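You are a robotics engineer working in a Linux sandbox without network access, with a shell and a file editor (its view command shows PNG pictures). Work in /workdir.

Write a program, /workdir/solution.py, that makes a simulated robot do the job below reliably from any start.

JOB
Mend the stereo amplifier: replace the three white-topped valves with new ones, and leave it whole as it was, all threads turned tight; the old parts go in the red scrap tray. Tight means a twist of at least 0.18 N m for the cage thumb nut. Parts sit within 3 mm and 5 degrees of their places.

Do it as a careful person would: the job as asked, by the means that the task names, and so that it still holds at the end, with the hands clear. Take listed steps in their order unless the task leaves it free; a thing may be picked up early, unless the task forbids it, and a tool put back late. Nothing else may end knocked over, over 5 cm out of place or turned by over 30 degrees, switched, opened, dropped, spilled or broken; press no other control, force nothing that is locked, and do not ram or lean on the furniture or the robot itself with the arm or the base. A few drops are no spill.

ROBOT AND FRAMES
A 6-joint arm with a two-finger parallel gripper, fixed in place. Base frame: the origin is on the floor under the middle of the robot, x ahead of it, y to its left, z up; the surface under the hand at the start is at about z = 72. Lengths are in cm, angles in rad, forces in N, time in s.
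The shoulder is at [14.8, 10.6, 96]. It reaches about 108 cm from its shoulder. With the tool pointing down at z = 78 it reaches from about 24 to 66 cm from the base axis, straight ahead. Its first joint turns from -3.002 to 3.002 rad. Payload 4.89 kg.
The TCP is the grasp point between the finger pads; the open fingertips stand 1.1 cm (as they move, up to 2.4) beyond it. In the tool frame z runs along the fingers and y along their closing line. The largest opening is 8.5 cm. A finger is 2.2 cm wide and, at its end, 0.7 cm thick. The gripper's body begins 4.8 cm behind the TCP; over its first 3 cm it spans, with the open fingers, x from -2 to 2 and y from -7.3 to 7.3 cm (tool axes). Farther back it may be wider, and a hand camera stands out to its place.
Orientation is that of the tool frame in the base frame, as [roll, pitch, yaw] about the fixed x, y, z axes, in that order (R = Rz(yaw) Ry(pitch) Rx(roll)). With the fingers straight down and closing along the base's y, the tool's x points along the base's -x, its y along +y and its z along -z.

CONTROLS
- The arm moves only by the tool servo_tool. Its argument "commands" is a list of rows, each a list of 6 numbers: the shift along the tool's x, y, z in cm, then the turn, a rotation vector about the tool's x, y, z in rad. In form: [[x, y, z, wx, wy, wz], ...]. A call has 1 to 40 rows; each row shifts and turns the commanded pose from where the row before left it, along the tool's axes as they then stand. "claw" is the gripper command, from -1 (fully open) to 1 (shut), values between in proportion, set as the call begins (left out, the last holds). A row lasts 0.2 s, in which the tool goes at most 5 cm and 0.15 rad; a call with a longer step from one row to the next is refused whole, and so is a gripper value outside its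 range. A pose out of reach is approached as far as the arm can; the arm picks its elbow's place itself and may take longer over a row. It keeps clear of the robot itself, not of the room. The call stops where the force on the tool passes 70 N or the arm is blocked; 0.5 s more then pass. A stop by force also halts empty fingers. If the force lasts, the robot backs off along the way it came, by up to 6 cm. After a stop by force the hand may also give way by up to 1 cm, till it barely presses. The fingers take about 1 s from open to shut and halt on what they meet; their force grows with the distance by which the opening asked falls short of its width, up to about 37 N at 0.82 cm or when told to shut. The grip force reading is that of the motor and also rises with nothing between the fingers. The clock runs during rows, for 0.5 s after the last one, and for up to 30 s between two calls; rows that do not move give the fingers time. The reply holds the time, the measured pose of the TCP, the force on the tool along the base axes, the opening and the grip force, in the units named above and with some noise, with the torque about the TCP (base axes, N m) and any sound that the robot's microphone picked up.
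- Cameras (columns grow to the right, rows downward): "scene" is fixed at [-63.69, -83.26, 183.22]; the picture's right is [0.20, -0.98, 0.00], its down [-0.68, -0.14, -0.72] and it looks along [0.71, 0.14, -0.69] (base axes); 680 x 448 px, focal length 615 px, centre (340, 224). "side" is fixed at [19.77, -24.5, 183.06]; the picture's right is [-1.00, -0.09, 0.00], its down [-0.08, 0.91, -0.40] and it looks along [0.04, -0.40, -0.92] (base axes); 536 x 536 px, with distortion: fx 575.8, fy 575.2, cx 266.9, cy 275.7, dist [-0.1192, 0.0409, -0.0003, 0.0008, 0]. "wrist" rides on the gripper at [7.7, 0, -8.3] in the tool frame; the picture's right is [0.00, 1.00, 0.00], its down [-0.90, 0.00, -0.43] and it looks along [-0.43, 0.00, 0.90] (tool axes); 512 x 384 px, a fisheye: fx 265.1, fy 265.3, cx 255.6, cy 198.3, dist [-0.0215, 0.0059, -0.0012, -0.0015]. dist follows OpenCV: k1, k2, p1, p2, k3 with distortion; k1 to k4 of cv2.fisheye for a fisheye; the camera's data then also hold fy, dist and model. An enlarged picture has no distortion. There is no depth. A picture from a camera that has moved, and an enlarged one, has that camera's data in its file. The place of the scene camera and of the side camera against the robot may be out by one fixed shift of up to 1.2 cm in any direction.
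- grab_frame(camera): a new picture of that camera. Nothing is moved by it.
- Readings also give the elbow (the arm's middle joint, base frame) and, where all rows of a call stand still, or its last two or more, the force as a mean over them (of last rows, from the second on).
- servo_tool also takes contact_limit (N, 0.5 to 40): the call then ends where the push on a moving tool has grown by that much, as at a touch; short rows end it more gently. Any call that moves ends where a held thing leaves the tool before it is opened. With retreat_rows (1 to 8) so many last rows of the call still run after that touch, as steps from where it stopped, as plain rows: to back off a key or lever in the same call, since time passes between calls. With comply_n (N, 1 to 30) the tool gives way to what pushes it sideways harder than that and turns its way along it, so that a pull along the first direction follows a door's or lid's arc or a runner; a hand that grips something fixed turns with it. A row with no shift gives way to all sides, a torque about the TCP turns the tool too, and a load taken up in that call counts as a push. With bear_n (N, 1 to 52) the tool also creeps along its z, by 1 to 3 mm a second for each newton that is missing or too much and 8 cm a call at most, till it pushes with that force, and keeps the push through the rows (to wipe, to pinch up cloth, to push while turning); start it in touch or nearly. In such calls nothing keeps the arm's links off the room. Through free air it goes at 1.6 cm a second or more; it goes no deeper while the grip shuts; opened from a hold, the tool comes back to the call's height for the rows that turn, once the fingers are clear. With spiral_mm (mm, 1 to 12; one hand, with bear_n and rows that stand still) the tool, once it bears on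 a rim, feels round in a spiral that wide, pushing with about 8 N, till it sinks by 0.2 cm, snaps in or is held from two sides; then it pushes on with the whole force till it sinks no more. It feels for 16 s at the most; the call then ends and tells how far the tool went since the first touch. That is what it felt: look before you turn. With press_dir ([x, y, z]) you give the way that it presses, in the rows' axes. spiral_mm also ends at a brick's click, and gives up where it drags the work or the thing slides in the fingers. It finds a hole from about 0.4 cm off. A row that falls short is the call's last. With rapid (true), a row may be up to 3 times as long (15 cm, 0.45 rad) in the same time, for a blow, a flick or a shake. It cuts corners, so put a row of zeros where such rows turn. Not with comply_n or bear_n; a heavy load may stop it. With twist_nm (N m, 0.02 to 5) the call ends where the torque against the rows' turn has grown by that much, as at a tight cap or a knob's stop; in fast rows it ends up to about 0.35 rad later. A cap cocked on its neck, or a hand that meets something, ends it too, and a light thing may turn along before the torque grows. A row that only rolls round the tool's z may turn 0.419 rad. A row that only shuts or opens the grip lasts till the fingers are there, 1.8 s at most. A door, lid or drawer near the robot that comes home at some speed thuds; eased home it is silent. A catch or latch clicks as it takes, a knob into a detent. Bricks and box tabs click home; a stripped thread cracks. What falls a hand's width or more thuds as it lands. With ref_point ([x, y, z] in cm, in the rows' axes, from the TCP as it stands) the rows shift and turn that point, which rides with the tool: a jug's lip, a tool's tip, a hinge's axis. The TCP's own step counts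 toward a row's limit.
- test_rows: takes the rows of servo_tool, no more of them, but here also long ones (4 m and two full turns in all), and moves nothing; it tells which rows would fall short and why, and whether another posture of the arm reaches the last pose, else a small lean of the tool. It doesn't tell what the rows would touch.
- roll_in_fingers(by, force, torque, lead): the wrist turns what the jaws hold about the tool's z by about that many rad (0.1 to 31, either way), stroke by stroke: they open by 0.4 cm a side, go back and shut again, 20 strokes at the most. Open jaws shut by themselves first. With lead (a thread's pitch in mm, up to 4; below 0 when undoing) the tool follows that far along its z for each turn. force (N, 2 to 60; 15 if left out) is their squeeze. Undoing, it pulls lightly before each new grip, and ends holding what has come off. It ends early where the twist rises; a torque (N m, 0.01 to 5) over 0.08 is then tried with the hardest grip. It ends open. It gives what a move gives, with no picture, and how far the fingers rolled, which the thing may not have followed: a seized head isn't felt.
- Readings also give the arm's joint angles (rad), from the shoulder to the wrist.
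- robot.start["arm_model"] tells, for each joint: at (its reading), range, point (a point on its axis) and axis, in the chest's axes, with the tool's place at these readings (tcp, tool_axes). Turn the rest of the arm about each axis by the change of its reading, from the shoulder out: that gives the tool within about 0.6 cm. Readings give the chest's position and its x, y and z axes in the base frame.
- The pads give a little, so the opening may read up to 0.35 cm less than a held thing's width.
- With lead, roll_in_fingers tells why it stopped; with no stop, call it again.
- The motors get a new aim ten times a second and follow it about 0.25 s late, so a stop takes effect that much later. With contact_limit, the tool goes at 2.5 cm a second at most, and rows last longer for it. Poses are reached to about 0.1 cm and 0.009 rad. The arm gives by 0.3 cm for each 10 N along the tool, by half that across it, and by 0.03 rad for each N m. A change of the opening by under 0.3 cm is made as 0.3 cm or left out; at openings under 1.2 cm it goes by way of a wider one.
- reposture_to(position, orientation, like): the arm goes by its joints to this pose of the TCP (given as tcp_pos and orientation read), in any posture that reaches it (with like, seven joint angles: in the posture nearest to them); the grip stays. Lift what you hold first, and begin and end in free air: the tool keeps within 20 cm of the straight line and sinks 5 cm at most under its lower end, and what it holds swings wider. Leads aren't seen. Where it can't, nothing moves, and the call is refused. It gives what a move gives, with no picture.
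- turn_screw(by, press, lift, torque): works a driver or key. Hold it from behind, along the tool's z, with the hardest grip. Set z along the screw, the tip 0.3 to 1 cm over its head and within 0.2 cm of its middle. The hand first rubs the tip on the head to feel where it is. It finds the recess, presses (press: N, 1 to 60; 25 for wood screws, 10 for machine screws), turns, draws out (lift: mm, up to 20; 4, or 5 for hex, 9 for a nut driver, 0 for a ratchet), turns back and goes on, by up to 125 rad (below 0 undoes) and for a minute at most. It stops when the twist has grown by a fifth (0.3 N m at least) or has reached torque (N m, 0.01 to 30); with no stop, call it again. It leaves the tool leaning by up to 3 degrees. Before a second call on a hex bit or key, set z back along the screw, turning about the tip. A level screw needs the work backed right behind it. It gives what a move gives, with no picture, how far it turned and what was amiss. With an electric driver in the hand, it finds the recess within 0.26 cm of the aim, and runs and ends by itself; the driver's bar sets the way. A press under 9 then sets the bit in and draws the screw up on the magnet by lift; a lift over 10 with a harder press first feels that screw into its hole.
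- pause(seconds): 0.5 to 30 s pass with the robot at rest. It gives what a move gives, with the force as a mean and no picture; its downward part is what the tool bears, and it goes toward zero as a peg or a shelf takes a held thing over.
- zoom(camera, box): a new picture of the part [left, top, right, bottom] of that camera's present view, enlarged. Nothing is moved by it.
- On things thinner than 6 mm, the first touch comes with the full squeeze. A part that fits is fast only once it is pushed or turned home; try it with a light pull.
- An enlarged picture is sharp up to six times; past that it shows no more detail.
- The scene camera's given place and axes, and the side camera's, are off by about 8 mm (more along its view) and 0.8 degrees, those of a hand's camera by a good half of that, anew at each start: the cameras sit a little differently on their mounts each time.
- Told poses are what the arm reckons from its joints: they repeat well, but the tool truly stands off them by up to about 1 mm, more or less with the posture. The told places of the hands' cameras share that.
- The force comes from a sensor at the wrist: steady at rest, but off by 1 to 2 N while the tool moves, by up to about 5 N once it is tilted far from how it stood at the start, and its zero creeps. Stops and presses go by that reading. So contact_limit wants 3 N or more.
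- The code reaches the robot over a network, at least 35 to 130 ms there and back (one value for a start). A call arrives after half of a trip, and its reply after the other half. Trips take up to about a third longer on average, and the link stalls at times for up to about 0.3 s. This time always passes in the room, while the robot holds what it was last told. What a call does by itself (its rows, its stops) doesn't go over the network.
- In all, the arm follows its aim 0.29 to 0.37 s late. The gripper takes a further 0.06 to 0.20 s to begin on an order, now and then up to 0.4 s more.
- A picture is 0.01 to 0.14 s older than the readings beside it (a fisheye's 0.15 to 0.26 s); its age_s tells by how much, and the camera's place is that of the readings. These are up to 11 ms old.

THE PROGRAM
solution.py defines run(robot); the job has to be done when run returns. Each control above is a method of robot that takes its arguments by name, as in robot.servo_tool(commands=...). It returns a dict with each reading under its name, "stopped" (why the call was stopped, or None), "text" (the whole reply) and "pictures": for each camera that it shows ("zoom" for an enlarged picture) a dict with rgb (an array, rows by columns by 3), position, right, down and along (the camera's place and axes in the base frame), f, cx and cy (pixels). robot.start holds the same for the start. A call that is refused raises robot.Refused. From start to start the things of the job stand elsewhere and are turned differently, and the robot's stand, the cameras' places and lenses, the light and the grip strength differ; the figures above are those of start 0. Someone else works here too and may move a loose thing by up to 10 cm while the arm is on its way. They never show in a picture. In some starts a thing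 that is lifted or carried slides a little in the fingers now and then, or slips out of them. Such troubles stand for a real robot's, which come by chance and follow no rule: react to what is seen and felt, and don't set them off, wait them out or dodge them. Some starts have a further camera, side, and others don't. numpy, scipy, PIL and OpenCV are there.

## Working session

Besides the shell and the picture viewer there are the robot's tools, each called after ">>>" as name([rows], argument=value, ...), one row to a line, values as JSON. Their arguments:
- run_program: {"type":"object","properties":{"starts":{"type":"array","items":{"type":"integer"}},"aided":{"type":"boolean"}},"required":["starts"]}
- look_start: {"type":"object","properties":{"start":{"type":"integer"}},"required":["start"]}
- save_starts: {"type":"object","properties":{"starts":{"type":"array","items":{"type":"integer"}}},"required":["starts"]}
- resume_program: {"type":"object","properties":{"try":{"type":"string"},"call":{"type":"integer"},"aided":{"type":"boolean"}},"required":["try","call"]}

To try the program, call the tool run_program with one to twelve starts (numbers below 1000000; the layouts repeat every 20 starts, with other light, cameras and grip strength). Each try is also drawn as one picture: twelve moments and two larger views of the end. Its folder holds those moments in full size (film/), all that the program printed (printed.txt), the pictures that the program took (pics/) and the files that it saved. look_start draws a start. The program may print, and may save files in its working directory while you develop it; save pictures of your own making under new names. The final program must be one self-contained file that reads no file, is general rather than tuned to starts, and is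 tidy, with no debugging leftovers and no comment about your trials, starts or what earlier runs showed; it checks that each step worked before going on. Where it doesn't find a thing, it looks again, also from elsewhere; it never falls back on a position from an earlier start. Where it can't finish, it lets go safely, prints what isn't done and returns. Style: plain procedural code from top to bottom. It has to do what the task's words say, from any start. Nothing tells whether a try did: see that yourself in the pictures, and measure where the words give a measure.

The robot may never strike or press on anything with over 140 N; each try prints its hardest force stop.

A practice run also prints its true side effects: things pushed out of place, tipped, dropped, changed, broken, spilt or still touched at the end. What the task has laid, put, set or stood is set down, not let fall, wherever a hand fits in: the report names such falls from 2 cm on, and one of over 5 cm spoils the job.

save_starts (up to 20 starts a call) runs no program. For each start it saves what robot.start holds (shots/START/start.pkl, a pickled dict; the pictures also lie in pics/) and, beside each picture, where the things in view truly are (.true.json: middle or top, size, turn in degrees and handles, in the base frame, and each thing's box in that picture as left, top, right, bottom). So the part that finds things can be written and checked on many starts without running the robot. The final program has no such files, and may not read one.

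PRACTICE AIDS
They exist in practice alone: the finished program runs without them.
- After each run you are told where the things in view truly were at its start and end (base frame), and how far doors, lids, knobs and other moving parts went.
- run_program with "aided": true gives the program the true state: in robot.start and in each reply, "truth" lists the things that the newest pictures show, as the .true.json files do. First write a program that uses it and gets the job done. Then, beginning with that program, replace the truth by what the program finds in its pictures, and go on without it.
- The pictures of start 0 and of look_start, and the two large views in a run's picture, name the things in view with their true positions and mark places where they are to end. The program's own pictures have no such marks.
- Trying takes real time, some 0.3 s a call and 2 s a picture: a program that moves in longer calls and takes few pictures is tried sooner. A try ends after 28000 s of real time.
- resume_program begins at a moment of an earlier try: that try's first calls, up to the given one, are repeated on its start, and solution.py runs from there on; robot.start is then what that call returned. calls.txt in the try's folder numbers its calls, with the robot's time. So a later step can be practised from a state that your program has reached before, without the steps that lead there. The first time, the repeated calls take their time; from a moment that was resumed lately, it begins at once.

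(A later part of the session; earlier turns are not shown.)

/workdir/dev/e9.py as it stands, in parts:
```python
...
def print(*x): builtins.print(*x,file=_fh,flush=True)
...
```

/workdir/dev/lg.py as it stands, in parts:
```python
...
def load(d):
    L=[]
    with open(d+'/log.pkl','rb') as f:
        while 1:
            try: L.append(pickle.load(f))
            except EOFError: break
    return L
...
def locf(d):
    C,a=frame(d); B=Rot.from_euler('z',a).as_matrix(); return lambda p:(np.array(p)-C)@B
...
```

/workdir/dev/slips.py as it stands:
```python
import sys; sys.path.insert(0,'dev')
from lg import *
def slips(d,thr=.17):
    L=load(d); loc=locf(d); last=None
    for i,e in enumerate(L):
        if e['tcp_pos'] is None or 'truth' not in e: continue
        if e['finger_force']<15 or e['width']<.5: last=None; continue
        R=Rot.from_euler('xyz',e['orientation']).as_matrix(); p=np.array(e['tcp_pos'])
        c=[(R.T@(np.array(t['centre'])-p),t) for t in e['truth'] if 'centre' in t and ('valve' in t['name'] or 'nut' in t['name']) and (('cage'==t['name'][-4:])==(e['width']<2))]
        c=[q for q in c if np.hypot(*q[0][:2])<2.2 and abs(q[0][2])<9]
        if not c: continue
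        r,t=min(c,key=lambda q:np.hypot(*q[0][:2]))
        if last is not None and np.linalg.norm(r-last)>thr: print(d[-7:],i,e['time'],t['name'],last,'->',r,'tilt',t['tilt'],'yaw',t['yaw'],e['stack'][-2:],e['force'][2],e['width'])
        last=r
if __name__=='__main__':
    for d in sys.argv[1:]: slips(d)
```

```bash
cd /workdir && for s in 44 46 48 57; do echo "=== $s"; grep -v '\] tile' runs/023_start$s/dbg.txt | sed -n '/DROPPED/,$p' | grep -v 'rings (1.4' | cut -c1-150 | head -70; done
```

```text
=== 44
[86] DROPPED 0
[89] STEP remove_nut (0,) 153.3
[98] overturned False
[98] nut 0.32 [-10.67   1.66  16.5 ]
[108] overturned False
[108] nut 0.79 [-24.92   6.33   1.4 ]
[109] room -1.57 [0.]
[114] rings (0.33, 0) 0.94 [0.05 0.01 0.  ] [np.float64(0.333)]
[163] DROPPED 1
[166] STEP remove_nut (1,) 295.5
[175] overturned True
[175] nut 0.36 [10.6   1.61 16.5 ]
[187] overturned True
[187] nut 0.43 [ 1.23 -1.78 16.5 ]
[188] room -1.57 [-0.61]
[193] rings (0.33, 0) 0.58 [ 0.76 -0.93  0.  ] [np.float64(0.358)]
[195] MISHAP something is in the way of the hand stopped in row 5: the force on the tool changed by as much as was asked; the commanded pose now lies 
[198] STEP remove_nut (1,) 327.0
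[206] overturned False
[206] nut 0.37 [ 1.52 -2.   16.5 ]
[210] overturned True
[210] nut 0.42 [-1.34 -1.74 16.5 ]
[210] MISHAP there is no room for the hand at a nut None
[212] STEP remove_nut (1,) 338.7
[220] overturned True
[220] nut 0.44 [-2.43 -1.72 16.5 ]
[221] room 1.43 [0.]
[227] rings (0.33, 0) 0.4 [0.41 0.51 0.  ] [np.float64(0.365)]
[227] MISHAP a nut has moved None
[230] STEP remove_nut (1,) 364.3
[239] overturned True
[239] nut 0.44 [-2.46 -1.75 16.5 ]
[240] room 1.43 [0.]
[246] rings (0.33, 0) 0.42 [0.4  0.51 0.  ] [np.float64(0.373)]
[246] MISHAP a nut has moved None
[249] STEP remove_nut (1,) 392.5
[258] overturned True
[258] nut 0.45 [-2.59 -1.74 16.5 ]
[259] room -1.82 [0.]
[264] rings (0.33, 0) 0.51 [ 1.02 -0.13  0.  ] [np.float64(0.344)]
[266] MISHAP something is in the way of the hand stopped in row 4: the force on the tool changed by as much as was asked; the commanded pose now lies 
=== 46
[85] DROPPED 0
[88] STEP remove_nut (0,) 151.7
[97] overturned True
[97] nut 0.38 [-11.42   1.22  16.5 ]
[108] overturned True
[108] nut 0.47 [-1.07 -1.91 16.5 ]
[109] room -1.57 [-0.26]
[114] rings (0.33, 0) 0.34 [-1.    0.62  0.  ] [np.float64(0.319)]
[114] MISHAP a nut has moved None
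[117] STEP remove_nut (0,) 179.1
[125] overturned True
[125] nut 0.4 [-2.34 -1.76 16.5 ]
[127] overturned False
[127] nut 0.38 [-2.33 -1.71 16.5 ]
[130] overturned True
[130] nut 0.43 [-9.95 -2.28 16.5 ]
[131] room -1.57 [0.]
[136] rings (0.33, 0) 0.59 [-0.18 -0.06  0.  ] [np.float64(0.331)]
[139] MISHAP the fingers do not hold the part None
[142] STEP remove_nut (0,) 209.9
[150] overturned False
[150] nut 0.35 [-9.66 -2.91 16.5 ]
[152] overturned False
[152] nut 0.44 [-9.63  2.1  16.5 ]
[153] room -1.57 [0.]
[158] rings (0.33, 0) 0.46 [-0.58  0.56  0.  ] [np.float64(0.347)]
[161] MISHAP the fingers do not hold the part None
[164] STEP remove_nut (0,) 238.9
[172] overturned False
[172] nut 0.44 [-10.4    1.61  16.5 ]
[173] room -1.57 [0.]
[178] rings (0.33, 0) 0.47 [-0.25  0.46  0.  ] [np.float64(0.372)]
[181] MISHAP the fingers do not hold the part None
[184] STEP remove_nut (0,) 268.4
[192] overturned False
[192] nut 0.4 [-10.52   1.66  16.5 ]
[194] overturned False
[194] nut 0.39 [-9.63  2.12 16.5 ]
[196] overturned True
[196] nut 0.44 [-11.17   6.33  12.6 ]
[197] room -1.57 [0.]
[202] rings (0.33, 0) 0.65 [-0.24  0.34  0.  ] [np.float64(0.277)]
[205] MISHAP the fingers do not hold the part None
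[247] DROPPED 1
[250] STEP remove_nut (1,) 395.0
[259] overturned True
[259] nut 0.39 [11.33  1.51 16.5 ]
[270] overturned True
[270] nut 0.41 [-3.5 -2.5 16.5]
[283] overturned False
[283] nut 0.36 [10.06 -0.95 16.5 ]
[306] overturned False
[306] nut 0.32 [10.15  1.1  16.5 ]
[308] overturned False
[308] nut 0.54 [16.09  3.72 -1.4 ]
[309] room -0.07 [-0.26]
[315] rings (0.33, 0) 0.11 [0.85 0.3  0.  ] [np.float64(0.37)]
[315] MISHAP a nut has moved None
[318] STEP remove_nut (1,) 439.7
[327] overturned False
[327] nut 0 [15.6   4.25 -1.4 ]
[350] overturned False
[350] nut 0 [15.6   4.13 -1.4 ]
[373] overturned False
[373] nut 0 [15.36  3.61 -1.4 ]
[384] overturned True
[384] nut 0.4 [ 7.67 -5.42 -1.4 ]
[397] overturned False
[397] nut 0.54 [16.17  3.68 -1.4 ]
[398] room -0.07 [-0.26]
=== 48
[88] DROPPED 0
[91] STEP remove_nut (0,) 157.6
[100] overturned False
[100] nut 0.32 [-10.78  -0.34  16.5 ]
[106] overturned True
[106] nut 0.44 [-11.17   6.35  12.6 ]
[107] room -1.57 [0.]
[112] rings (0.33, 0) 0.52 [-0.26  0.3   0.  ] [np.float64(0.275)]
[115] MISHAP the fingers do not hold the part None
[118] STEP remove_nut (0,) 190.8
[126] overturned True
[126] nut 0.42 [-11.19   6.34  12.6 ]
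[127] room -1.57 [0.]
[132] rings (0.33, 0) 0.52 [-0.27  0.28  0.  ] [np.float64(0.276)]
[135] MISHAP the fingers do not hold the part None
[138] STEP remove_nut (0,) 219.8
[146] overturned True
[146] nut 0.43 [-11.18   6.33  12.6 ]
[147] room -1.57 [0.]
[152] rings (0.33, 0) 0.52 [-0.27  0.27  0.  ] [np.float64(0.275)]
[155] MISHAP the fingers do not hold the part None
[158] STEP remove_nut (0,) 248.7
[166] overturned True
[166] nut 0.42 [-11.19   6.35  12.6 ]
[182] overturned False
[182] nut 0.41 [-1.21 -1.88 16.5 ]
[190] overturned True
[190] nut 0.3 [-11.56   6.36  12.6 ]
[199] overturned False
[199] nut 0.43 [-2.44 -1.91 16.5 ]
[200] room -1.82 [0.]
[205] rings (0.33, 0) 0.5 [-0.59  0.88  0.  ] [np.float64(0.363)]
[208] MISHAP the fingers do not hold the part None
[211] STEP remove_nut (0,) 288.4
[219] overturned True
[219] nut 0.45 [-2.55 -1.81 16.5 ]
[220] room -1.82 [0.]
[225] rings (0.33, 0) 0.47 [-0.72  0.92  0.  ] [np.float64(0.367)]
[228] MISHAP the fingers do not hold the part None
[271] DROPPED 1
[274] STEP remove_nut (1,) 414.6
[283] overturned True
[283] nut 0.36 [11.38  1.51 16.5 ]
[298] overturned False
[298] nut 0.39 [2.22 4.75 6.6 ]
[307] overturned False
[307] nut 0.33 [11.16 -0.35 16.5 ]
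[330] overturned False
[330] nut 0.26 [10.93  1.71 16.5 ]
[332] overturned False
[332] nut 0.56 [15.15  3.14  1.4 ]
[332] MISHAP there is no room for the hand at a nut None
[334] STEP remove_nut (1,) 443.7
[342] overturned False
[342] nut 0.12 [14.77  1.99  1.4 ]
[365] overturned False
[365] nut 0 [15.58  4.48  1.4 ]
[388] overturned False
[388] nut 0.12 [13.86  2.77  1.4 ]
[411] overturned False
[411] nut 0.55 [15.14  3.08  1.4 ]
[411] MISHAP there is no room for the hand at a nut None
[413] STEP remove_nut (1,) 477.3
[421] overturned False
[421] nut 0 [15.63  4.26  1.4 ]
[435] overturned False
[435] nut 0.4 [ 0.52 -1.72 16.5 ]
[445] overturned False
[445] nut 0.09 [14.65  3.52  1.4 ]
[468] overturned False
=== 57
[82] DROPPED 0
[85] STEP remove_nut (0,) 145.4
[94] overturned False
[94] nut 0.4 [-10.59   1.6   16.5 ]
[99] overturned True
[99] nut 0.41 [-3.76  4.16  6.6 ]
[101] overturned True
[101] nut 0.47 [-9.67  2.23 16.5 ]
[102] room -1.57 [0.]
[107] rings (0.33, 0) 0.58 [0.06 0.86 0.  ] [np.float64(0.33)]
[110] MISHAP the fingers do not hold the part None
[113] STEP remove_nut (0,) 176.9
[121] overturned False
[121] nut 0.42 [-9.55  1.58 16.5 ]
[123] overturned False
[123] nut 0.45 [-9.48 -2.71 16.5 ]
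[124] room -1.57 [0.]
[129] rings (0.33, 0) 0.63 [ 0.22 -0.37  0.  ] [np.float64(0.309)]
[132] MISHAP the fingers do not hold the part None
[135] STEP remove_nut (0,) 205.5
[143] overturned False
[143] nut 0.41 [-9.4  -2.71 16.5 ]
[145] overturned False
[145] nut 0.41 [-9.45 -2.7  16.5 ]
[148] overturned True
[148] nut 0.43 [-3.9  4.3  6.6]
[148] MISHAP there is no room for the hand at a nut None
[150] STEP remove_nut (0,) 217.3
[158] overturned True
[158] nut 0.37 [-3.36  4.08  6.6 ]
[161] overturned True
[161] nut 0.44 [-2.51 -1.66 16.5 ]
[162] room -1.82 [-0.26]
[167] rings (0.33, 0) 0.5 [0.83 0.12 0.  ] [np.float64(0.349)]
[169] MISHAP something is in the way of the hand stopped in row 6: the force on the tool changed by as much as was asked; the commanded pose now lies 
[172] STEP remove_nut (0,) 243.4
[180] overturned True
[180] nut 0.41 [-2.42 -1.65 16.5 ]
[182] overturned True
[182] nut 0.43 [-2.41 -1.65 16.5 ]
[183] room 1.43 [0.26]
[189] rings (0.33, 0) 0.48 [-0.33 -0.81  0.  ] [np.float64(0.308)]
[191] MISHAP something is in the way of the hand stopped in row 5: the force on the tool changed by as much as was asked; the commanded pose now lies 
[235] DROPPED 1
[238] STEP remove_nut (1,) 368.7
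[247] overturned True
[247] nut 0.37 [11.36  1.49 16.5 ]
[260] overturned False
[260] nut 0.43 [ 1.2  -1.67 16.5 ]
[260] MISHAP there is no room for the hand at a nut None
[262] STEP remove_nut (1,) 384.6
[270] overturned False
[270] nut 0.39 [ 2.34 -1.79 16.5 ]
[272] overturned True
[272] nut 0.4 [1.66 4.13 6.6 ]
[275] overturned False
[275] nut 0.41 [ 9.94 -2.11 16.5 ]
[278] overturned True
[278] nut 0.46 [-3.22  8.68  6.6 ]
[278] MISHAP there is no room for the hand at a nut None
[280] STEP remove_nut (1,) 396.9
[288] overturned True
[288] nut 0.44 [-2.71  8.74  6.6 ]
[294] overturned True
[294] nut 0.43 [-2.63 -1.6  16.5 ]
[295] room -1.82 [0.]
[300] rings (0.33, 0) 0.65 [ 0.95 -0.22  0.  ] [np.float64(0.357)]
[302] MISHAP something is in the way of the hand stopped in row 5: the force on the tool changed by as much as was asked; the commanded pose now lies 
[305] STEP remove_nut (1,) 424.1
[313] overturned True
```

```bash
cd /workdir && cat dev/track.py dev/lg.py; for d in runs/02[0-3]_*; do grep -h '\] nut [0-9]' $d/dbg.txt | sed "s|^|${d##*/} |"; done | cut -c1-100 | awk '{print}' | head -150
```

```text
import sys; sys.path.insert(0,'/workdir/dev')
from lg import *
d=sys.argv[1]; word=sys.argv[2]; L=load(d); loc=locf(d); prev=None
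a,b=(int(sys.argv[3]),int(sys.argv[4])) if len(sys.argv)>3 else (0,9999)
for i,e in enumerate(L):
    if e.get('truth') is None or not a<=i<b: continue
    cur=sorted([(tuple(loc(t['centre']).round(1).tolist()),t.get('tilt')) for t in e['truth'] if word in t['name']])
    if prev is None or len(cur)!=len(prev) or any(np.linalg.norm(np.subtract(x[0],y[0]))>.5 or abs(x[1]-y[1])>3 for x,y in zip(cur,prev)):
        print(i,e['time'],loc(e['tcp_pos']) if e['tcp_pos'] else '',e['width'],'<'.join(s.split(':')[0] for s in e['stack'][-3:-1]),cur,extra(e,40)); prev=cur
import pickle, json, sys, numpy as np
from scipy.spatial.transform import Rotation as Rot
np.set_printoptions(precision=2,suppress=True,linewidth=220)
KNOWN=('time','tcp_pos','orientation','force','torque','width','finger_force','joint angles','elbow','joints allow','chest','mean force')
def load(d):
    L=[]
    with open(d+'/log.pkl','rb') as f:
        while 1:
            try: L.append(pickle.load(f))
            except EOFError: break
    return L
import glob
def frame(d):
    s=int(d.split('start')[-1].strip('/'))%20
    T=[t for f in glob.glob(f'/workdir/shots/{s}/pics/*.true.json') for t in json.load(open(f))['things']]
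    cage=[t for t in T if t['name']=='valve cage'][0]
    return np.array([*(np.round(np.array(cage['centre'][:2])/.70711)*.70711),0]),np.radians(cage['yaw'])
def locf(d):
    C,a=frame(d); B=Rot.from_euler('z',a).as_matrix(); return lambda p:(np.array(p)-C)@B
def extra(e,n=90): return ' | '.join(l[:n] for l in (e['text'] or '').split('\n') if l and not l.startswith(KNOWN))
def line(i,e,loc,n=90):
    if e['tcp_pos'] is None: return f"{i} {e['call']} {e['stack'][-2:]}"
    a={k:v for k,v in e['args'].items() if k!='commands'}
    c=e['args'].get('commands')
    return f"{i} t{e['time']} {loc(e['tcp_pos'])} F{e['force']} Tz{e['torque'][2]} w{e['width']} q{e['joint angles'][-1]:.2f} {c[0] if c else ''} {a if a else ''} {'<'.join(e['stack'][-3:])} {extra(e,n)}"
if __name__=='__main__':
    d=sys.argv[1]; L=load(d); loc=locf(d)
    a,b=int(sys.argv[2]),int(sys.argv[3])
    for i in range(a,min(b,len(L))):
        print(line(i,L[i],loc))
        if len(sys.argv)>4:
            for t in L[i].get('truth',[]):
                if sys.argv[4] in t['name']: print('      ',t['name'],loc(t.get('centre',t.get('top'))),t.get('yaw'),t.get('tilt'))
020_start21 [380] nut 0.53 [ -5.6  -10.05   1.4 ]
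020_start21 [400] nut 0.73 [-29.05  -4.99   1.4 ]
020_start21 [482] nut 0.53 [  5.48 -10.03   1.4 ]
020_start21 [499] nut 0.53 [  5.5  -10.04   1.4 ]
020_start21 [516] nut 0.53 [  5.5  -10.03   1.4 ]
020_start21 [533] nut 0.53 [  5.5  -10.03   1.4 ]
020_start21 [550] nut 0.53 [  5.49 -10.02   1.4 ]
020_start22 [420] nut 0.51 [-5.53 -9.92  1.4 ]
020_start22 [441] nut 0.72 [-28.94  -4.9    1.4 ]
020_start22 [534] nut 0.52 [ 5.5  -9.83  1.4 ]
020_start22 [551] nut 0.53 [ 5.45 -9.82  1.4 ]
020_start22 [568] nut 0.52 [ 5.49 -9.8   1.4 ]
020_start22 [585] nut 0.53 [ 5.5  -9.84  1.4 ]
020_start22 [602] nut 0.53 [ 5.47 -9.86  1.4 ]
020_start32 [379] nut 0.5 [-5.41 -9.93  1.4 ]
020_start32 [400] nut 0.81 [-28.99  -4.96   1.4 ]
020_start32 [485] nut 0.52 [ 5.52 -9.9   1.4 ]
020_start32 [502] nut 0 [  4.95 -11.24   1.4 ]
020_start32 [504] nut 0.46 [-2.27 -7.52  6.6 ]
020_start32 [506] nut 0.83 [-3.41 -8.04  1.4 ]
020_start32 [527] nut 0.83 [-29.09  -4.89   1.4 ]
020_start32 [537] nut 0.83 [-29.12  -4.92   1.4 ]
020_start32 [547] nut 0.5 [-29.11  -4.91   1.4 ]
020_start32 [557] nut 0.82 [-29.08  -4.89   1.4 ]
020_start39 [381] nut 0.53 [-5.49 -9.94  1.4 ]
020_start39 [398] nut 0.54 [-5.51 -9.99  1.4 ]
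020_start39 [415] nut 0.54 [-5.49 -9.98  1.4 ]
020_start39 [432] nut 0.54 [-5.5  -9.98  1.4 ]
020_start39 [449] nut 0.54 [-5.47 -9.95  1.4 ]
020_start39 [469] nut 0.76 [-29.    -4.93   1.4 ]
020_start39 [554] nut 0.55 [  5.52 -10.02   1.4 ]
020_start39 [571] nut 0.55 [  5.51 -10.01   1.4 ]
020_start39 [588] nut 0.53 [  5.5  -10.02   1.4 ]
020_start39 [605] nut 0.56 [  5.47 -10.02   1.4 ]
020_start39 [622] nut 0.55 [  5.49 -10.02   1.4 ]
020_start40 [381] nut 0.53 [ -5.58 -10.04   1.4 ]
020_start40 [398] nut 0.53 [ -5.57 -10.04   1.4 ]
020_start40 [415] nut 0.52 [ -5.58 -10.03   1.4 ]
020_start40 [432] nut 0.52 [ -5.57 -10.11   1.4 ]
020_start40 [449] nut 0.52 [ -5.58 -10.04   1.4 ]
020_start41 [381] nut 0.52 [ -5.5  -10.07   1.4 ]
020_start41 [398] nut 0.52 [ -5.51 -10.05   1.4 ]
020_start41 [415] nut 0.51 [ -5.51 -10.02   1.4 ]
020_start41 [432] nut 0.52 [ -5.52 -10.01   1.4 ]
020_start41 [449] nut 0.51 [ -5.49 -10.04   1.4 ]
020_start43 [426] nut 0.5 [ -5.54 -10.     1.4 ]
020_start43 [447] nut 0.74 [-29.07  -5.     1.4 ]
020_start43 [538] nut 0.51 [  5.41 -10.05   1.4 ]
020_start43 [555] nut 0.51 [  5.44 -10.14   1.4 ]
020_start43 [572] nut 0.51 [  5.41 -10.15   1.4 ]
020_start43 [589] nut 0.51 [  5.42 -10.09   1.4 ]
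020_start43 [606] nut 0.5 [  5.41 -10.12   1.4 ]
020_start44 [384] nut 0.85 [ -5.54 -10.03   1.4 ]
020_start44 [472] nut 0.5 [  5.46 -10.07   1.4 ]
020_start44 [489] nut 0.86 [  5.46 -10.06   1.4 ]
020_start46 [408] nut 0.53 [ -5.45 -10.1    1.4 ]
020_start46 [425] nut 0.54 [ -5.48 -10.1    1.4 ]
020_start46 [442] nut 0.53 [ -5.49 -10.1    1.4 ]
020_start46 [459] nut 0.53 [ -5.48 -10.1    1.4 ]
020_start46 [476] nut 0.53 [ -5.48 -10.1    1.4 ]
020_start49 [384] nut 0.51 [-5.56 -9.89  1.4 ]
020_start49 [401] nut 0.51 [-5.55 -9.88  1.4 ]
020_start49 [418] nut 0.51 [-5.55 -9.96  1.4 ]
020_start49 [435] nut 0.51 [-5.55 -9.91  1.4 ]
020_start49 [452] nut 0.52 [-5.57 -9.92  1.4 ]
020_start50 [382] nut 0.53 [ -5.44 -10.     1.4 ]
020_start50 [399] nut 0.52 [ -5.41 -10.1    1.4 ]
020_start50 [416] nut 0.53 [ -5.42 -10.01   1.4 ]
020_start50 [433] nut 0.53 [-5.43 -9.99  1.4 ]
020_start50 [453] nut 0.74 [-29.    -4.85   1.4 ]
020_start50 [548] nut 0.54 [ 5.58 -9.91  1.4 ]
020_start50 [565] nut 0.55 [ 5.58 -9.89  1.4 ]
020_start50 [582] nut 0.54 [ 5.6  -9.88  1.4 ]
020_start50 [599] nut 0.54 [ 5.6  -9.91  1.4 ]
020_start50 [616] nut 0.54 [ 5.59 -9.91  1.4 ]
020_start53 [377] nut 0.52 [ -5.51 -10.     1.4 ]
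020_start53 [394] nut 0.52 [ -5.52 -10.07   1.4 ]
020_start53 [411] nut 0.53 [ -5.52 -10.01   1.4 ]
020_start53 [428] nut 0.52 [ -5.51 -10.09   1.4 ]
020_start53 [449] nut 0.78 [-29.02  -5.05   1.4 ]
020_start53 [532] nut 0.54 [ 5.5  -9.99  1.4 ]
020_start53 [549] nut 0.53 [ 5.49 -9.98  1.4 ]
020_start53 [566] nut 0.54 [ 5.46 -9.97  1.4 ]
020_start53 [583] nut 0.52 [ 5.5  -9.98  1.4 ]
020_start53 [600] nut 0.53 [ 5.48 -9.98  1.4 ]
021_start22 [142] nut 0.9 [  6.08 -10.81   1.4 ]
021_start22 [406] nut 0.89 [-5.48 -9.87  1.4 ]
021_start22 [489] nut 0.88 [ 5.62 -9.9   1.4 ]
021_start42 [397] nut 0.86 [-5.54 -9.82  1.4 ]
021_start42 [475] nut 0.88 [ 5.47 -9.85  1.4 ]
021_start43 [380] nut 0.85 [ -5.53 -10.     1.4 ]
021_start43 [468] nut 0.86 [  5.46 -10.03   1.4 ]
021_start45 [401] nut 0.87 [ -5.67 -10.11   1.4 ]
021_start45 [497] nut 0.87 [  5.34 -10.23   1.4 ]
021_start47 [383] nut 0.9 [-5.48 -9.91  1.4 ]
021_start47 [482] nut 0.91 [ 5.51 -9.87  1.4 ]
021_start48 [384] nut 0.87 [ -5.41 -10.05   1.4 ]
021_start48 [463] nut 0.87 [  5.45 -10.14   1.4 ]
021_start51 [389] nut 0.89 [ -5.34 -10.14   1.4 ]
021_start51 [484] nut 0.9 [  5.64 -10.11   1.4 ]
021_start52 [382] nut 0.88 [-5.47 -9.93  1.4 ]
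021_start52 [462] nut 0.88 [  5.47 -10.04   1.4 ]
021_start54 [383] nut 0.87 [ -5.52 -10.08   1.4 ]
021_start54 [471] nut 0.85 [  5.39 -10.03   1.4 ]
021_start55 [386] nut 0.83 [-5.57 -9.89  1.4 ]
021_start55 [464] nut 0.84 [ 5.46 -9.94  1.4 ]
021_start56 [383] nut 0.9 [-5.54 -9.87  1.4 ]
021_start56 [467] nut 0.91 [ 5.43 -9.97  1.4 ]
021_start57 [398] nut 0.9 [-5.57 -9.99  1.4 ]
021_start57 [480] nut 0.88 [20.36 -3.01  1.4 ]
022_start41 [99] nut 0.32 [-10.51   1.63  16.5 ]
022_start41 [101] nut 0.35 [-10.8    3.32  -1.4 ]
022_start41 [103] nut 0.68 [-11.8   -8.27   1.4 ]
022_start41 [123] nut 0.59 [-28.98  -5.14   1.4 ]
022_start41 [154] nut 0.72 [-28.63  -3.12   1.4 ]
022_start41 [173] nut 0.87 [ -5.44 -10.06   1.4 ]
022_start42 [99] nut 0.37 [-10.44   1.66  16.5 ]
022_start42 [101] nut 0.32 [-10.86   2.72  -1.4 ]
022_start42 [103] nut 0.69 [-18.3   -3.44   1.4 ]
022_start42 [124] nut 0.7 [-29.18  -5.1    1.4 ]
022_start42 [144] nut 0.86 [ -5.49 -10.04   1.4 ]
022_start44 [98] nut 0.25 [-10.76   1.73  16.5 ]
022_start44 [100] nut 0.69 [-6.72  1.32 16.5 ]
022_start44 [120] nut 0.65 [-29.04  -4.99   1.4 ]
022_start44 [150] nut 0.7 [-28.3   -3.07   1.4 ]
022_start44 [169] nut 0.84 [ -5.51 -10.07   1.4 ]
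022_start44 [181] nut 0 [ -5.   -11.24   1.4 ]
022_start44 [183] nut 0.46 [-12.38  -8.27   6.6 ]
022_start44 [186] nut 0.78 [-13.4   -8.85   1.4 ]
022_start44 [207] nut 0.72 [-29.09  -4.99   1.4 ]
022_start44 [233] nut 0 [-28.09  -4.58   1.4 ]
022_start44 [243] nut 0.5 [-23.22   7.62  16.5 ]
022_start44 [263] nut 0.5 [-23.01   7.6   16.5 ]
022_start44 [265] nut 0.5 [-23.01   7.6   16.5 ]
022_start44 [270] nut 0.5 [-23.02   7.6   16.5 ]
022_start44 [290] nut 0.49 [-22.97   7.61  16.5 ]
022_start44 [292] nut 0.5 [-22.95   7.6   16.5 ]
022_start44 [297] nut 0.5 [-22.96   7.61  16.5 ]
022_start44 [315] nut 0.51 [-23.19   7.61  16.5 ]
022_start44 [335] nut 0.5 [-22.99   7.6   16.5 ]
022_start44 [337] nut 0.5 [-22.99   7.59  16.5 ]
022_start44 [357] nut 0.5 [-22.95   7.61  16.5 ]
022_start44 [359] nut 0.5 [-22.94   7.59  16.5 ]
022_start44 [364] nut 0.5 [-22.94   7.59  16.5 ]
022_start45 [94] nut 0.27 [-10.76   1.97  16.5 ]
022_start45 [96] nut 0.68 [-11.01  -7.02   1.4 ]
022_start45 [106] nut 0.69 [-11.04  -7.     1.4 ]
022_start45 [116] nut 0.68 [-10.99  -7.01   1.4 ]
022_start45 [126] nut 0.68 [-11.    -7.04   1.4 ]
022_start45 [136] nut 0.68 [-11.02  -7.01   1.4 ]
```

```bash
cd /workdir && cat > dev/nutscores.py <<'EOF'
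import sys,glob,re; sys.path.insert(0,'dev')
from lg import *
T={'nut':[], 'tile':[]};F={'nut':[], 'tile':[]}
for d in sorted(glob.glob('runs/02[1-3]_start*')):
    L=load(d); loc=locf(d)
    for l in open(d+'/dbg.txt'):
        m=re.match(r'\[(\d+)\] (nut) ([\d.]+) \[(.*)\]',l) or re.match(r'\[(\d+)\] (tile) \[.*?\] ([\d.]+) \[(.*)\]',l)
        if not m: continue
        i=int(m[1]); p=np.array(m[4].split(),float)+[0,0,74.8-.7]; s=float(m[3])
        nuts=[(loc(t['centre']),t['tilt']) for e in L[max(i-3,0):i+1] for t in (e.get('truth') or []) if 'nut' in t['name']]
        dd=[(np.linalg.norm(n-p),t) for n,t in nuts]
        if dd and min(dd)[0]<1.0: T[m[2]].append((s,min(dd)[1],d[-11:],p.round(1).tolist()))
        else: F[m[2]].append((s,d[-11:],p.round(1).tolist()))
for k in T:
    print(k,'true lowest'); [print('  ',x) for x in sorted(T[k])[:25]]
    print(k,'false highest'); [print('  ',x) for x in sorted(F[k])[::-1][:30]]
    print(len(T[k]),len(F[k]))
EOF
python3 dev/nutscores.py
```

```text
nut true lowest
   (0.34, 127, '022_start57', [-16.3, 1.3, 75.5])
   (0.35, 127, '022_start57', [-16.4, 1.3, 75.5])
   (0.35, 127, '022_start57', [-16.3, 1.3, 75.5])
   (0.35, 127, '022_start57', [-16.3, 1.3, 75.5])
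   (0.35, 127, '022_start57', [-16.3, 1.3, 75.5])
   (0.35, 127, '022_start57', [-16.3, 1.3, 75.5])
   (0.35, 127, '022_start57', [-16.3, 1.3, 75.5])
   (0.36, 90, '023_start46', [10.1, -1.0, 90.6])
   (0.45, 180, '023_start42', [10.2, 4.9, 80.7])
   (0.46, 180, '023_start42', [10.2, 4.9, 80.7])
   (0.46, 180, '023_start42', [10.2, 4.9, 80.7])
   (0.46, 180, '023_start42', [10.3, 4.9, 80.7])
   (0.47, 0, '023_start45', [12.0, 5.2, 80.7])
   (0.47, 0, '023_start45', [12.0, 5.2, 80.7])
   (0.47, 0, '023_start45', [12.1, 5.2, 80.7])
   (0.48, 0, '023_start45', [12.1, 5.2, 80.7])
   (0.5, 180, '023_start42', [10.2, 4.9, 80.7])
   (0.56, 0, '023_start45', [12.1, 5.3, 80.7])
   (0.59, 180, '022_start41', [-29.0, -5.1, 75.5])
   (0.62, 180, '023_start41', [-29.0, -5.1, 75.5])
   (0.64, 180, '023_start42', [-29.0, -4.9, 75.5])
   (0.65, 180, '022_start44', [-29.0, -5.0, 75.5])
   (0.66, 180, '022_start55', [-29.0, -4.9, 75.5])
   (0.66, 180, '023_start55', [-29.0, -4.9, 75.5])
   (0.67, 0, '023_start55', [-29.1, -5.0, 75.5])
nut false highest
   (0.57, '023_start48', [15.1, 3.1, 75.5])
   (0.57, '023_start48', [15.1, 3.0, 75.5])
   (0.56, '023_start48', [15.2, 3.1, 75.5])
   (0.56, '023_start48', [15.1, 3.0, 75.5])
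   (0.55, '023_start48', [15.1, 3.1, 75.5])
   (0.54, '023_start46', [16.2, 3.7, 72.7])
   (0.54, '023_start46', [16.1, 3.7, 72.7])
   (0.51, '022_start57', [-23.1, 7.8, 90.6])
   (0.51, '022_start57', [-23.1, 7.8, 90.6])
   (0.51, '022_start57', [-23.1, 7.8, 90.6])
   (0.51, '022_start57', [-23.1, 7.8, 90.6])
   (0.51, '022_start57', [-23.1, 7.8, 90.6])
   (0.51, '022_start44', [-23.2, 7.6, 90.6])
   (0.5, '022_start57', [-22.8, 7.8, 90.6])
   (0.5, '022_start57', [-22.8, 7.8, 90.6])
   (0.5, '022_start57', [-22.9, 7.8, 90.6])
   (0.5, '022_start44', [-22.9, 7.6, 90.6])
   (0.5, '022_start44', [-22.9, 7.6, 90.6])
   (0.5, '022_start44', [-23.0, 7.6, 90.6])
   (0.5, '022_start44', [-23.0, 7.6, 90.6])
   (0.5, '022_start44', [-23.0, 7.6, 90.6])
   (0.5, '022_start44', [-23.0, 7.6, 90.6])
   (0.5, '022_start44', [-23.0, 7.6, 90.6])
   (0.5, '022_start44', [-23.0, 7.6, 90.6])
   (0.5, '022_start44', [-23.0, 7.6, 90.6])
   (0.5, '022_start44', [-23.0, 7.6, 90.6])
   (0.5, '022_start44', [-23.2, 7.6, 90.6])
   (0.49, '022_start57', [-22.8, 7.8, 90.6])
   (0.49, '022_start57', [-22.8, 7.8, 90.6])
   (0.49, '022_start57', [-22.8, 7.8, 90.6])
107 172
tile true lowest
   (0.42, 127, '022_start57', [-16.3, 1.3, 75.5])
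   (0.42, 127, '022_start57', [-16.3, 1.3, 75.5])
   (0.44, 127, '022_start57', [-16.2, 1.3, 75.5])
   (0.47, 180, '023_start42', [10.2, 4.9, 80.7])
   (0.48, 127, '022_start57', [-16.3, 1.4, 75.5])
   (0.51, 0, '023_start45', [12.1, 5.3, 80.7])
   (0.51, 127, '022_start57', [-16.3, 1.3, 75.5])
   (0.54, 127, '022_start57', [-16.4, 1.3, 75.5])
   (0.54, 127, '022_start57', [-16.4, 1.4, 75.5])
   (0.54, 127, '022_start57', [-16.3, 1.3, 75.5])
   (0.55, 127, '022_start57', [-16.3, 1.3, 75.5])
   (0.55, 180, '023_start55', [7.9, 2.2, 90.6])
   (0.57, 127, '022_start57', [-16.3, 1.3, 75.5])
   (0.57, 180, '023_start52', [-7.2, 1.8, 90.6])
   (0.58, 180, '022_start44', [-6.7, 1.3, 90.6])
   (0.6, 180, '023_start41', [-7.6, 2.2, 90.6])
   (0.61, 180, '023_start42', [-7.7, 2.0, 90.6])
   (0.66, 180, '022_start51', [-28.6, -2.8, 75.5])
   (0.67, 180, '022_start52', [-6.9, 1.3, 90.6])
   (0.67, 180, '022_start55', [-8.0, 3.2, 90.6])
   (0.71, 0, '022_start42', [-18.3, -3.4, 75.5])
   (0.72, 0, '023_start51', [25.6, -1.1, 75.5])
   (0.76, 180, '022_start45', [-11.0, -7.0, 75.5])
   (0.76, 180, '023_start45', [-11.3, -6.9, 75.5])
   (0.77, 0, '022_start44', [-13.4, -8.8, 75.5])
tile false highest
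   (0.55, '023_start48', [15.1, 3.1, 75.5])
   (0.54, '023_start46', [16.1, 3.7, 72.7])
   (0.54, '022_start51', [-10.8, 3.8, 72.7])
   (0.52, '022_start51', [-10.8, 3.8, 72.7])
   (0.51, '023_start48', [-7.5, 3.1, 75.5])
   (0.51, '022_start55', [-10.7, 3.7, 72.7])
   (0.5, '023_start48', [8.1, 3.1, 75.5])
   (0.5, '022_start57', [-0.2, -1.7, 72.7])
   (0.5, '022_start57', [-10.8, 3.1, 72.7])
   (0.5, '022_start57', [-10.8, 3.1, 72.7])
   (0.5, '022_start57', [-12.9, 3.1, 72.7])
   (0.5, '022_start46', [-10.6, 3.7, 72.7])
   (0.5, '022_start44', [-22.9, 7.6, 90.6])
   (0.5, '022_start44', [-23.0, 7.6, 90.6])
   (0.49, '023_start57', [-2.4, -1.7, 90.6])
   (0.49, '023_start57', [-9.5, -2.7, 90.6])
   (0.49, '023_start48', [7.5, 3.1, 75.5])
   (0.49, '022_start57', [-22.8, 7.8, 90.6])
   (0.49, '022_start57', [-22.8, 7.8, 90.6])
   (0.49, '022_start57', [-22.9, 7.8, 90.6])
   (0.49, '022_start57', [-22.9, 7.8, 90.6])
   (0.49, '022_start48', [-10.8, 3.7, 72.7])
   (0.49, '022_start44', [-23.0, 7.6, 90.6])
   (0.49, '022_start44', [-23.2, 7.6, 90.6])
   (0.48, '023_start57', [1.7, 4.2, 80.7])
   (0.48, '023_start57', [0.2, -2.7, 90.6])
   (0.48, '023_start48', [7.5, 3.1, 75.5])
   (0.48, '023_start46', [-1.1, -1.9, 90.6])
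   (0.48, '022_start57', [-12.9, 3.1, 72.7])
   (0.48, '022_start57', [-23.1, 7.8, 90.6])
35 758
```

```bash
cd /workdir && for d in runs/023_*; do grep -A1 -h 'rings (0.33' $d/dbg.txt | grep -v '^--' | cut -c1-110 | paste - - | sed "s|^|${d##*start} |" | sed 's/np.float64//g' | cut -c1-170; done | sort -k5 -n | awk '{print}' | tail -50
```

```text
41 [107] rings (0.33, 0) 0.92 [ 0.02 -0.02  0.  ] [(0.332)]	[122] overturned True
41 [131] rings (0.33, 0) 0.96 [0.   0.01 0.  ] [(0.331)]	[153] overturned False
41 [159] rings (0.33, 0) 0.94 [-0.01  0.02  0.  ] [(0.331)]	[173] rings (1.4, 0) 0.83 [ 0.02 -0.02  0.  ] [(1.405)]
41 [244] rings (0.33, 0) 0.95 [0.01 0.   0.  ] [(0.331)]	[259] overturned False
41 [265] rings (0.33, 0) 0.95 [-0.02  0.01  0.  ] [(0.331)]	[269] MISHAP a part slipped out of the fingers stopped in row 4: the held thing left the tool; the commanded p
41 [286] rings (0.33, 0) 0.96 [-0.02  0.    0.  ] [(0.33)]	
42 [107] rings (0.33, 0) 0.93 [-0.03 -0.    0.  ] [(0.332)]	[122] overturned True
42 [129] rings (0.33, 0) 0.92 [-0.06  0.03  0.  ] [(0.331)]	[151] overturned False
42 [157] rings (0.33, 0) 0.95 [-0.05 -0.01  0.  ] [(0.332)]	[171] rings (1.4, 0) 0.84 [0.02 0.   0.  ] [(1.407)]
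44 [114] rings (0.33, 0) 0.94 [0.05 0.01 0.  ] [(0.333)]	[128] rings (1.4, 0) 0.86 [0.01 0.02 0.  ] [(1.401)]
44 [193] rings (0.33, 0) 0.58 [ 0.76 -0.93  0.  ] [(0.358)]	[195] MISHAP something is in the way of the hand stopped in row 5: the force on the tool changed by as much as
44 [227] rings (0.33, 0) 0.4 [0.41 0.51 0.  ] [(0.365)]	[227] MISHAP a nut has moved None
44 [246] rings (0.33, 0) 0.42 [0.4  0.51 0.  ] [(0.373)]	[246] MISHAP a nut has moved None
44 [264] rings (0.33, 0) 0.51 [ 1.02 -0.13  0.  ] [(0.344)]	[266] MISHAP something is in the way of the hand stopped in row 4: the force on the tool changed by as much as
45 [103] rings (0.33, 0) 0.9 [-0.05 -0.03  0.  ] [(0.332)]	[118] overturned True
45 [128] rings (0.33, 0) 0.98 [ 0.02 -0.04  0.  ] [(0.33)]	[150] overturned False
45 [156] rings (0.33, 0) 0.96 [ 0. -0.  0.] [(0.332)]	[170] rings (1.4, 0) 0.88 [-0.   -0.03  0.  ] [(1.407)]
46 [114] rings (0.33, 0) 0.34 [-1.    0.62  0.  ] [(0.319)]	[114] MISHAP a nut has moved None
46 [136] rings (0.33, 0) 0.59 [-0.18 -0.06  0.  ] [(0.331)]	[139] MISHAP the fingers do not hold the part None
46 [158] rings (0.33, 0) 0.46 [-0.58  0.56  0.  ] [(0.347)]	[161] MISHAP the fingers do not hold the part None
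46 [178] rings (0.33, 0) 0.47 [-0.25  0.46  0.  ] [(0.372)]	[181] MISHAP the fingers do not hold the part None
46 [202] rings (0.33, 0) 0.65 [-0.24  0.34  0.  ] [(0.277)]	[205] MISHAP the fingers do not hold the part None
46 [315] rings (0.33, 0) 0.11 [0.85 0.3  0.  ] [(0.37)]	[315] MISHAP a nut has moved None
46 [404] rings (0.33, 0) 0 [1.02 0.42 0.  ] [(1.412), (0.359)]	[404] MISHAP a nut has moved None
46 [495] rings (0.33, 0) 0.37 [1.08 0.25 0.  ] [(0.341)]	[495] MISHAP a nut has moved None
46 [512] rings (0.33, 0) 0.49 [ 1.05 -0.15  0.  ] [(0.353)]	[514] MISHAP something is in the way of the hand stopped in row 4: the force on the tool changed by as much as
48 [112] rings (0.33, 0) 0.52 [-0.26  0.3   0.  ] [(0.275)]	[115] MISHAP the fingers do not hold the part None
48 [132] rings (0.33, 0) 0.52 [-0.27  0.28  0.  ] [(0.276)]	[135] MISHAP the fingers do not hold the part None
48 [152] rings (0.33, 0) 0.52 [-0.27  0.27  0.  ] [(0.275)]	[155] MISHAP the fingers do not hold the part None
48 [205] rings (0.33, 0) 0.5 [-0.59  0.88  0.  ] [(0.363)]	[208] MISHAP the fingers do not hold the part None
48 [225] rings (0.33, 0) 0.47 [-0.72  0.92  0.  ] [(0.367)]	[228] MISHAP the fingers do not hold the part None
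51 [113] rings (0.33, 0) 0.94 [ 0.07 -0.01  0.  ] [(0.33)]	[128] overturned True
51 [137] rings (0.33, 0) 0.98 [-0.02 -0.    0.  ] [(0.322)]	[158] overturned False
51 [164] rings (0.33, 0) 0.96 [ 0.02 -0.04  0.  ] [(0.328)]	[177] rings (1.4, 0) 0.88 [ 0.02 -0.03  0.  ] [(1.412)]
51 [237] rings (0.33, 0) 0.96 [0.04 0.01 0.  ] [(0.324)]	
52 [101] rings (0.33, 0) 0.93 [0.03 0.02 0.  ] [(0.332)]	[116] overturned True
52 [126] rings (0.33, 0) 0.98 [-0.08 -0.01  0.  ] [(0.33)]	[148] overturned False
52 [154] rings (0.33, 0) 0.95 [-0.01  0.06  0.  ] [(0.332)]	[167] rings (1.4, 0) 0.86 [0.01 0.01 0.  ] [(1.405)]
52 [241] rings (0.33, 0) 0.16 [0.88 0.88 0.  ] [(0.341)]	[241] MISHAP a nut has moved None
55 [104] rings (0.33, 0) 0.94 [-0.04  0.04  0.  ] [(0.332)]	[120] overturned False
55 [126] rings (0.33, 0) 0.95 [-0.05 -0.03  0.  ] [(0.332)]	[140] rings (1.4, 0) 0.85 [-0.02  0.    0.  ] [(1.398)]
55 [196] rings (0.33, 0) 0.95 [-0.09  0.    0.  ] [(0.332)]	[211] overturned True
55 [218] rings (0.33, 0) 0.98 [-0.05  0.    0.  ] [(0.332)]	[240] overturned False
55 [246] rings (0.33, 0) 0.95 [-0.04 -0.02  0.  ] [(0.332)]	
57 [107] rings (0.33, 0) 0.58 [0.06 0.86 0.  ] [(0.33)]	[110] MISHAP the fingers do not hold the part None
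57 [129] rings (0.33, 0) 0.63 [ 0.22 -0.37  0.  ] [(0.309)]	[132] MISHAP the fingers do not hold the part None
57 [167] rings (0.33, 0) 0.5 [0.83 0.12 0.  ] [(0.349)]	[169] MISHAP something is in the way of the hand stopped in row 6: the force on the tool changed by as much as
57 [189] rings (0.33, 0) 0.48 [-0.33 -0.81  0.  ] [(0.308)]	[191] MISHAP something is in the way of the hand stopped in row 5: the force on the tool changed by as much as
57 [300] rings (0.33, 0) 0.65 [ 0.95 -0.22  0.  ] [(0.357)]	[302] MISHAP something is in the way of the hand stopped in row 5: the force on the tool changed by as much as
57 [321] rings (0.33, 0) 0.56 [-0.66  0.49  0.  ] [(0.281)]	[324] MISHAP the fingers do not hold the part None
```

```bash
cd /workdir; cat dev/sum.py
```

```text
import sys,glob,re; sys.path.insert(0,'/workdir/dev')
from lg import *
from slips import slips
for d in sorted(glob.glob(f'/workdir/runs/{sys.argv[1]}_start*'),key=lambda d:int(d.split('start')[-1])):
    t=open(d+'/dbg.txt').read()
    g=lambda k:re.findall(k,t)
    ti=[eval(x) for x in g(r'tighten \S+ (\[.*\])')]
    print(d.split('_')[-1],'nut',g(r'nut touch (\S+)'),'cage',g(r'cage touch (\S+)'),'valve',g(r'valve touch (\S+)'),'lean',[round(float(x)) for x in g(r'lean (\S+)')],'tight',[(len(x),float(np.mean(sorted(x)[-3:]).round(2))) for x in ti],'minring',min(map(float,g(r'rings \(.*?\) (\S+)')),default=None))
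    if len(sys.argv)>2: slips(d,.22)
```

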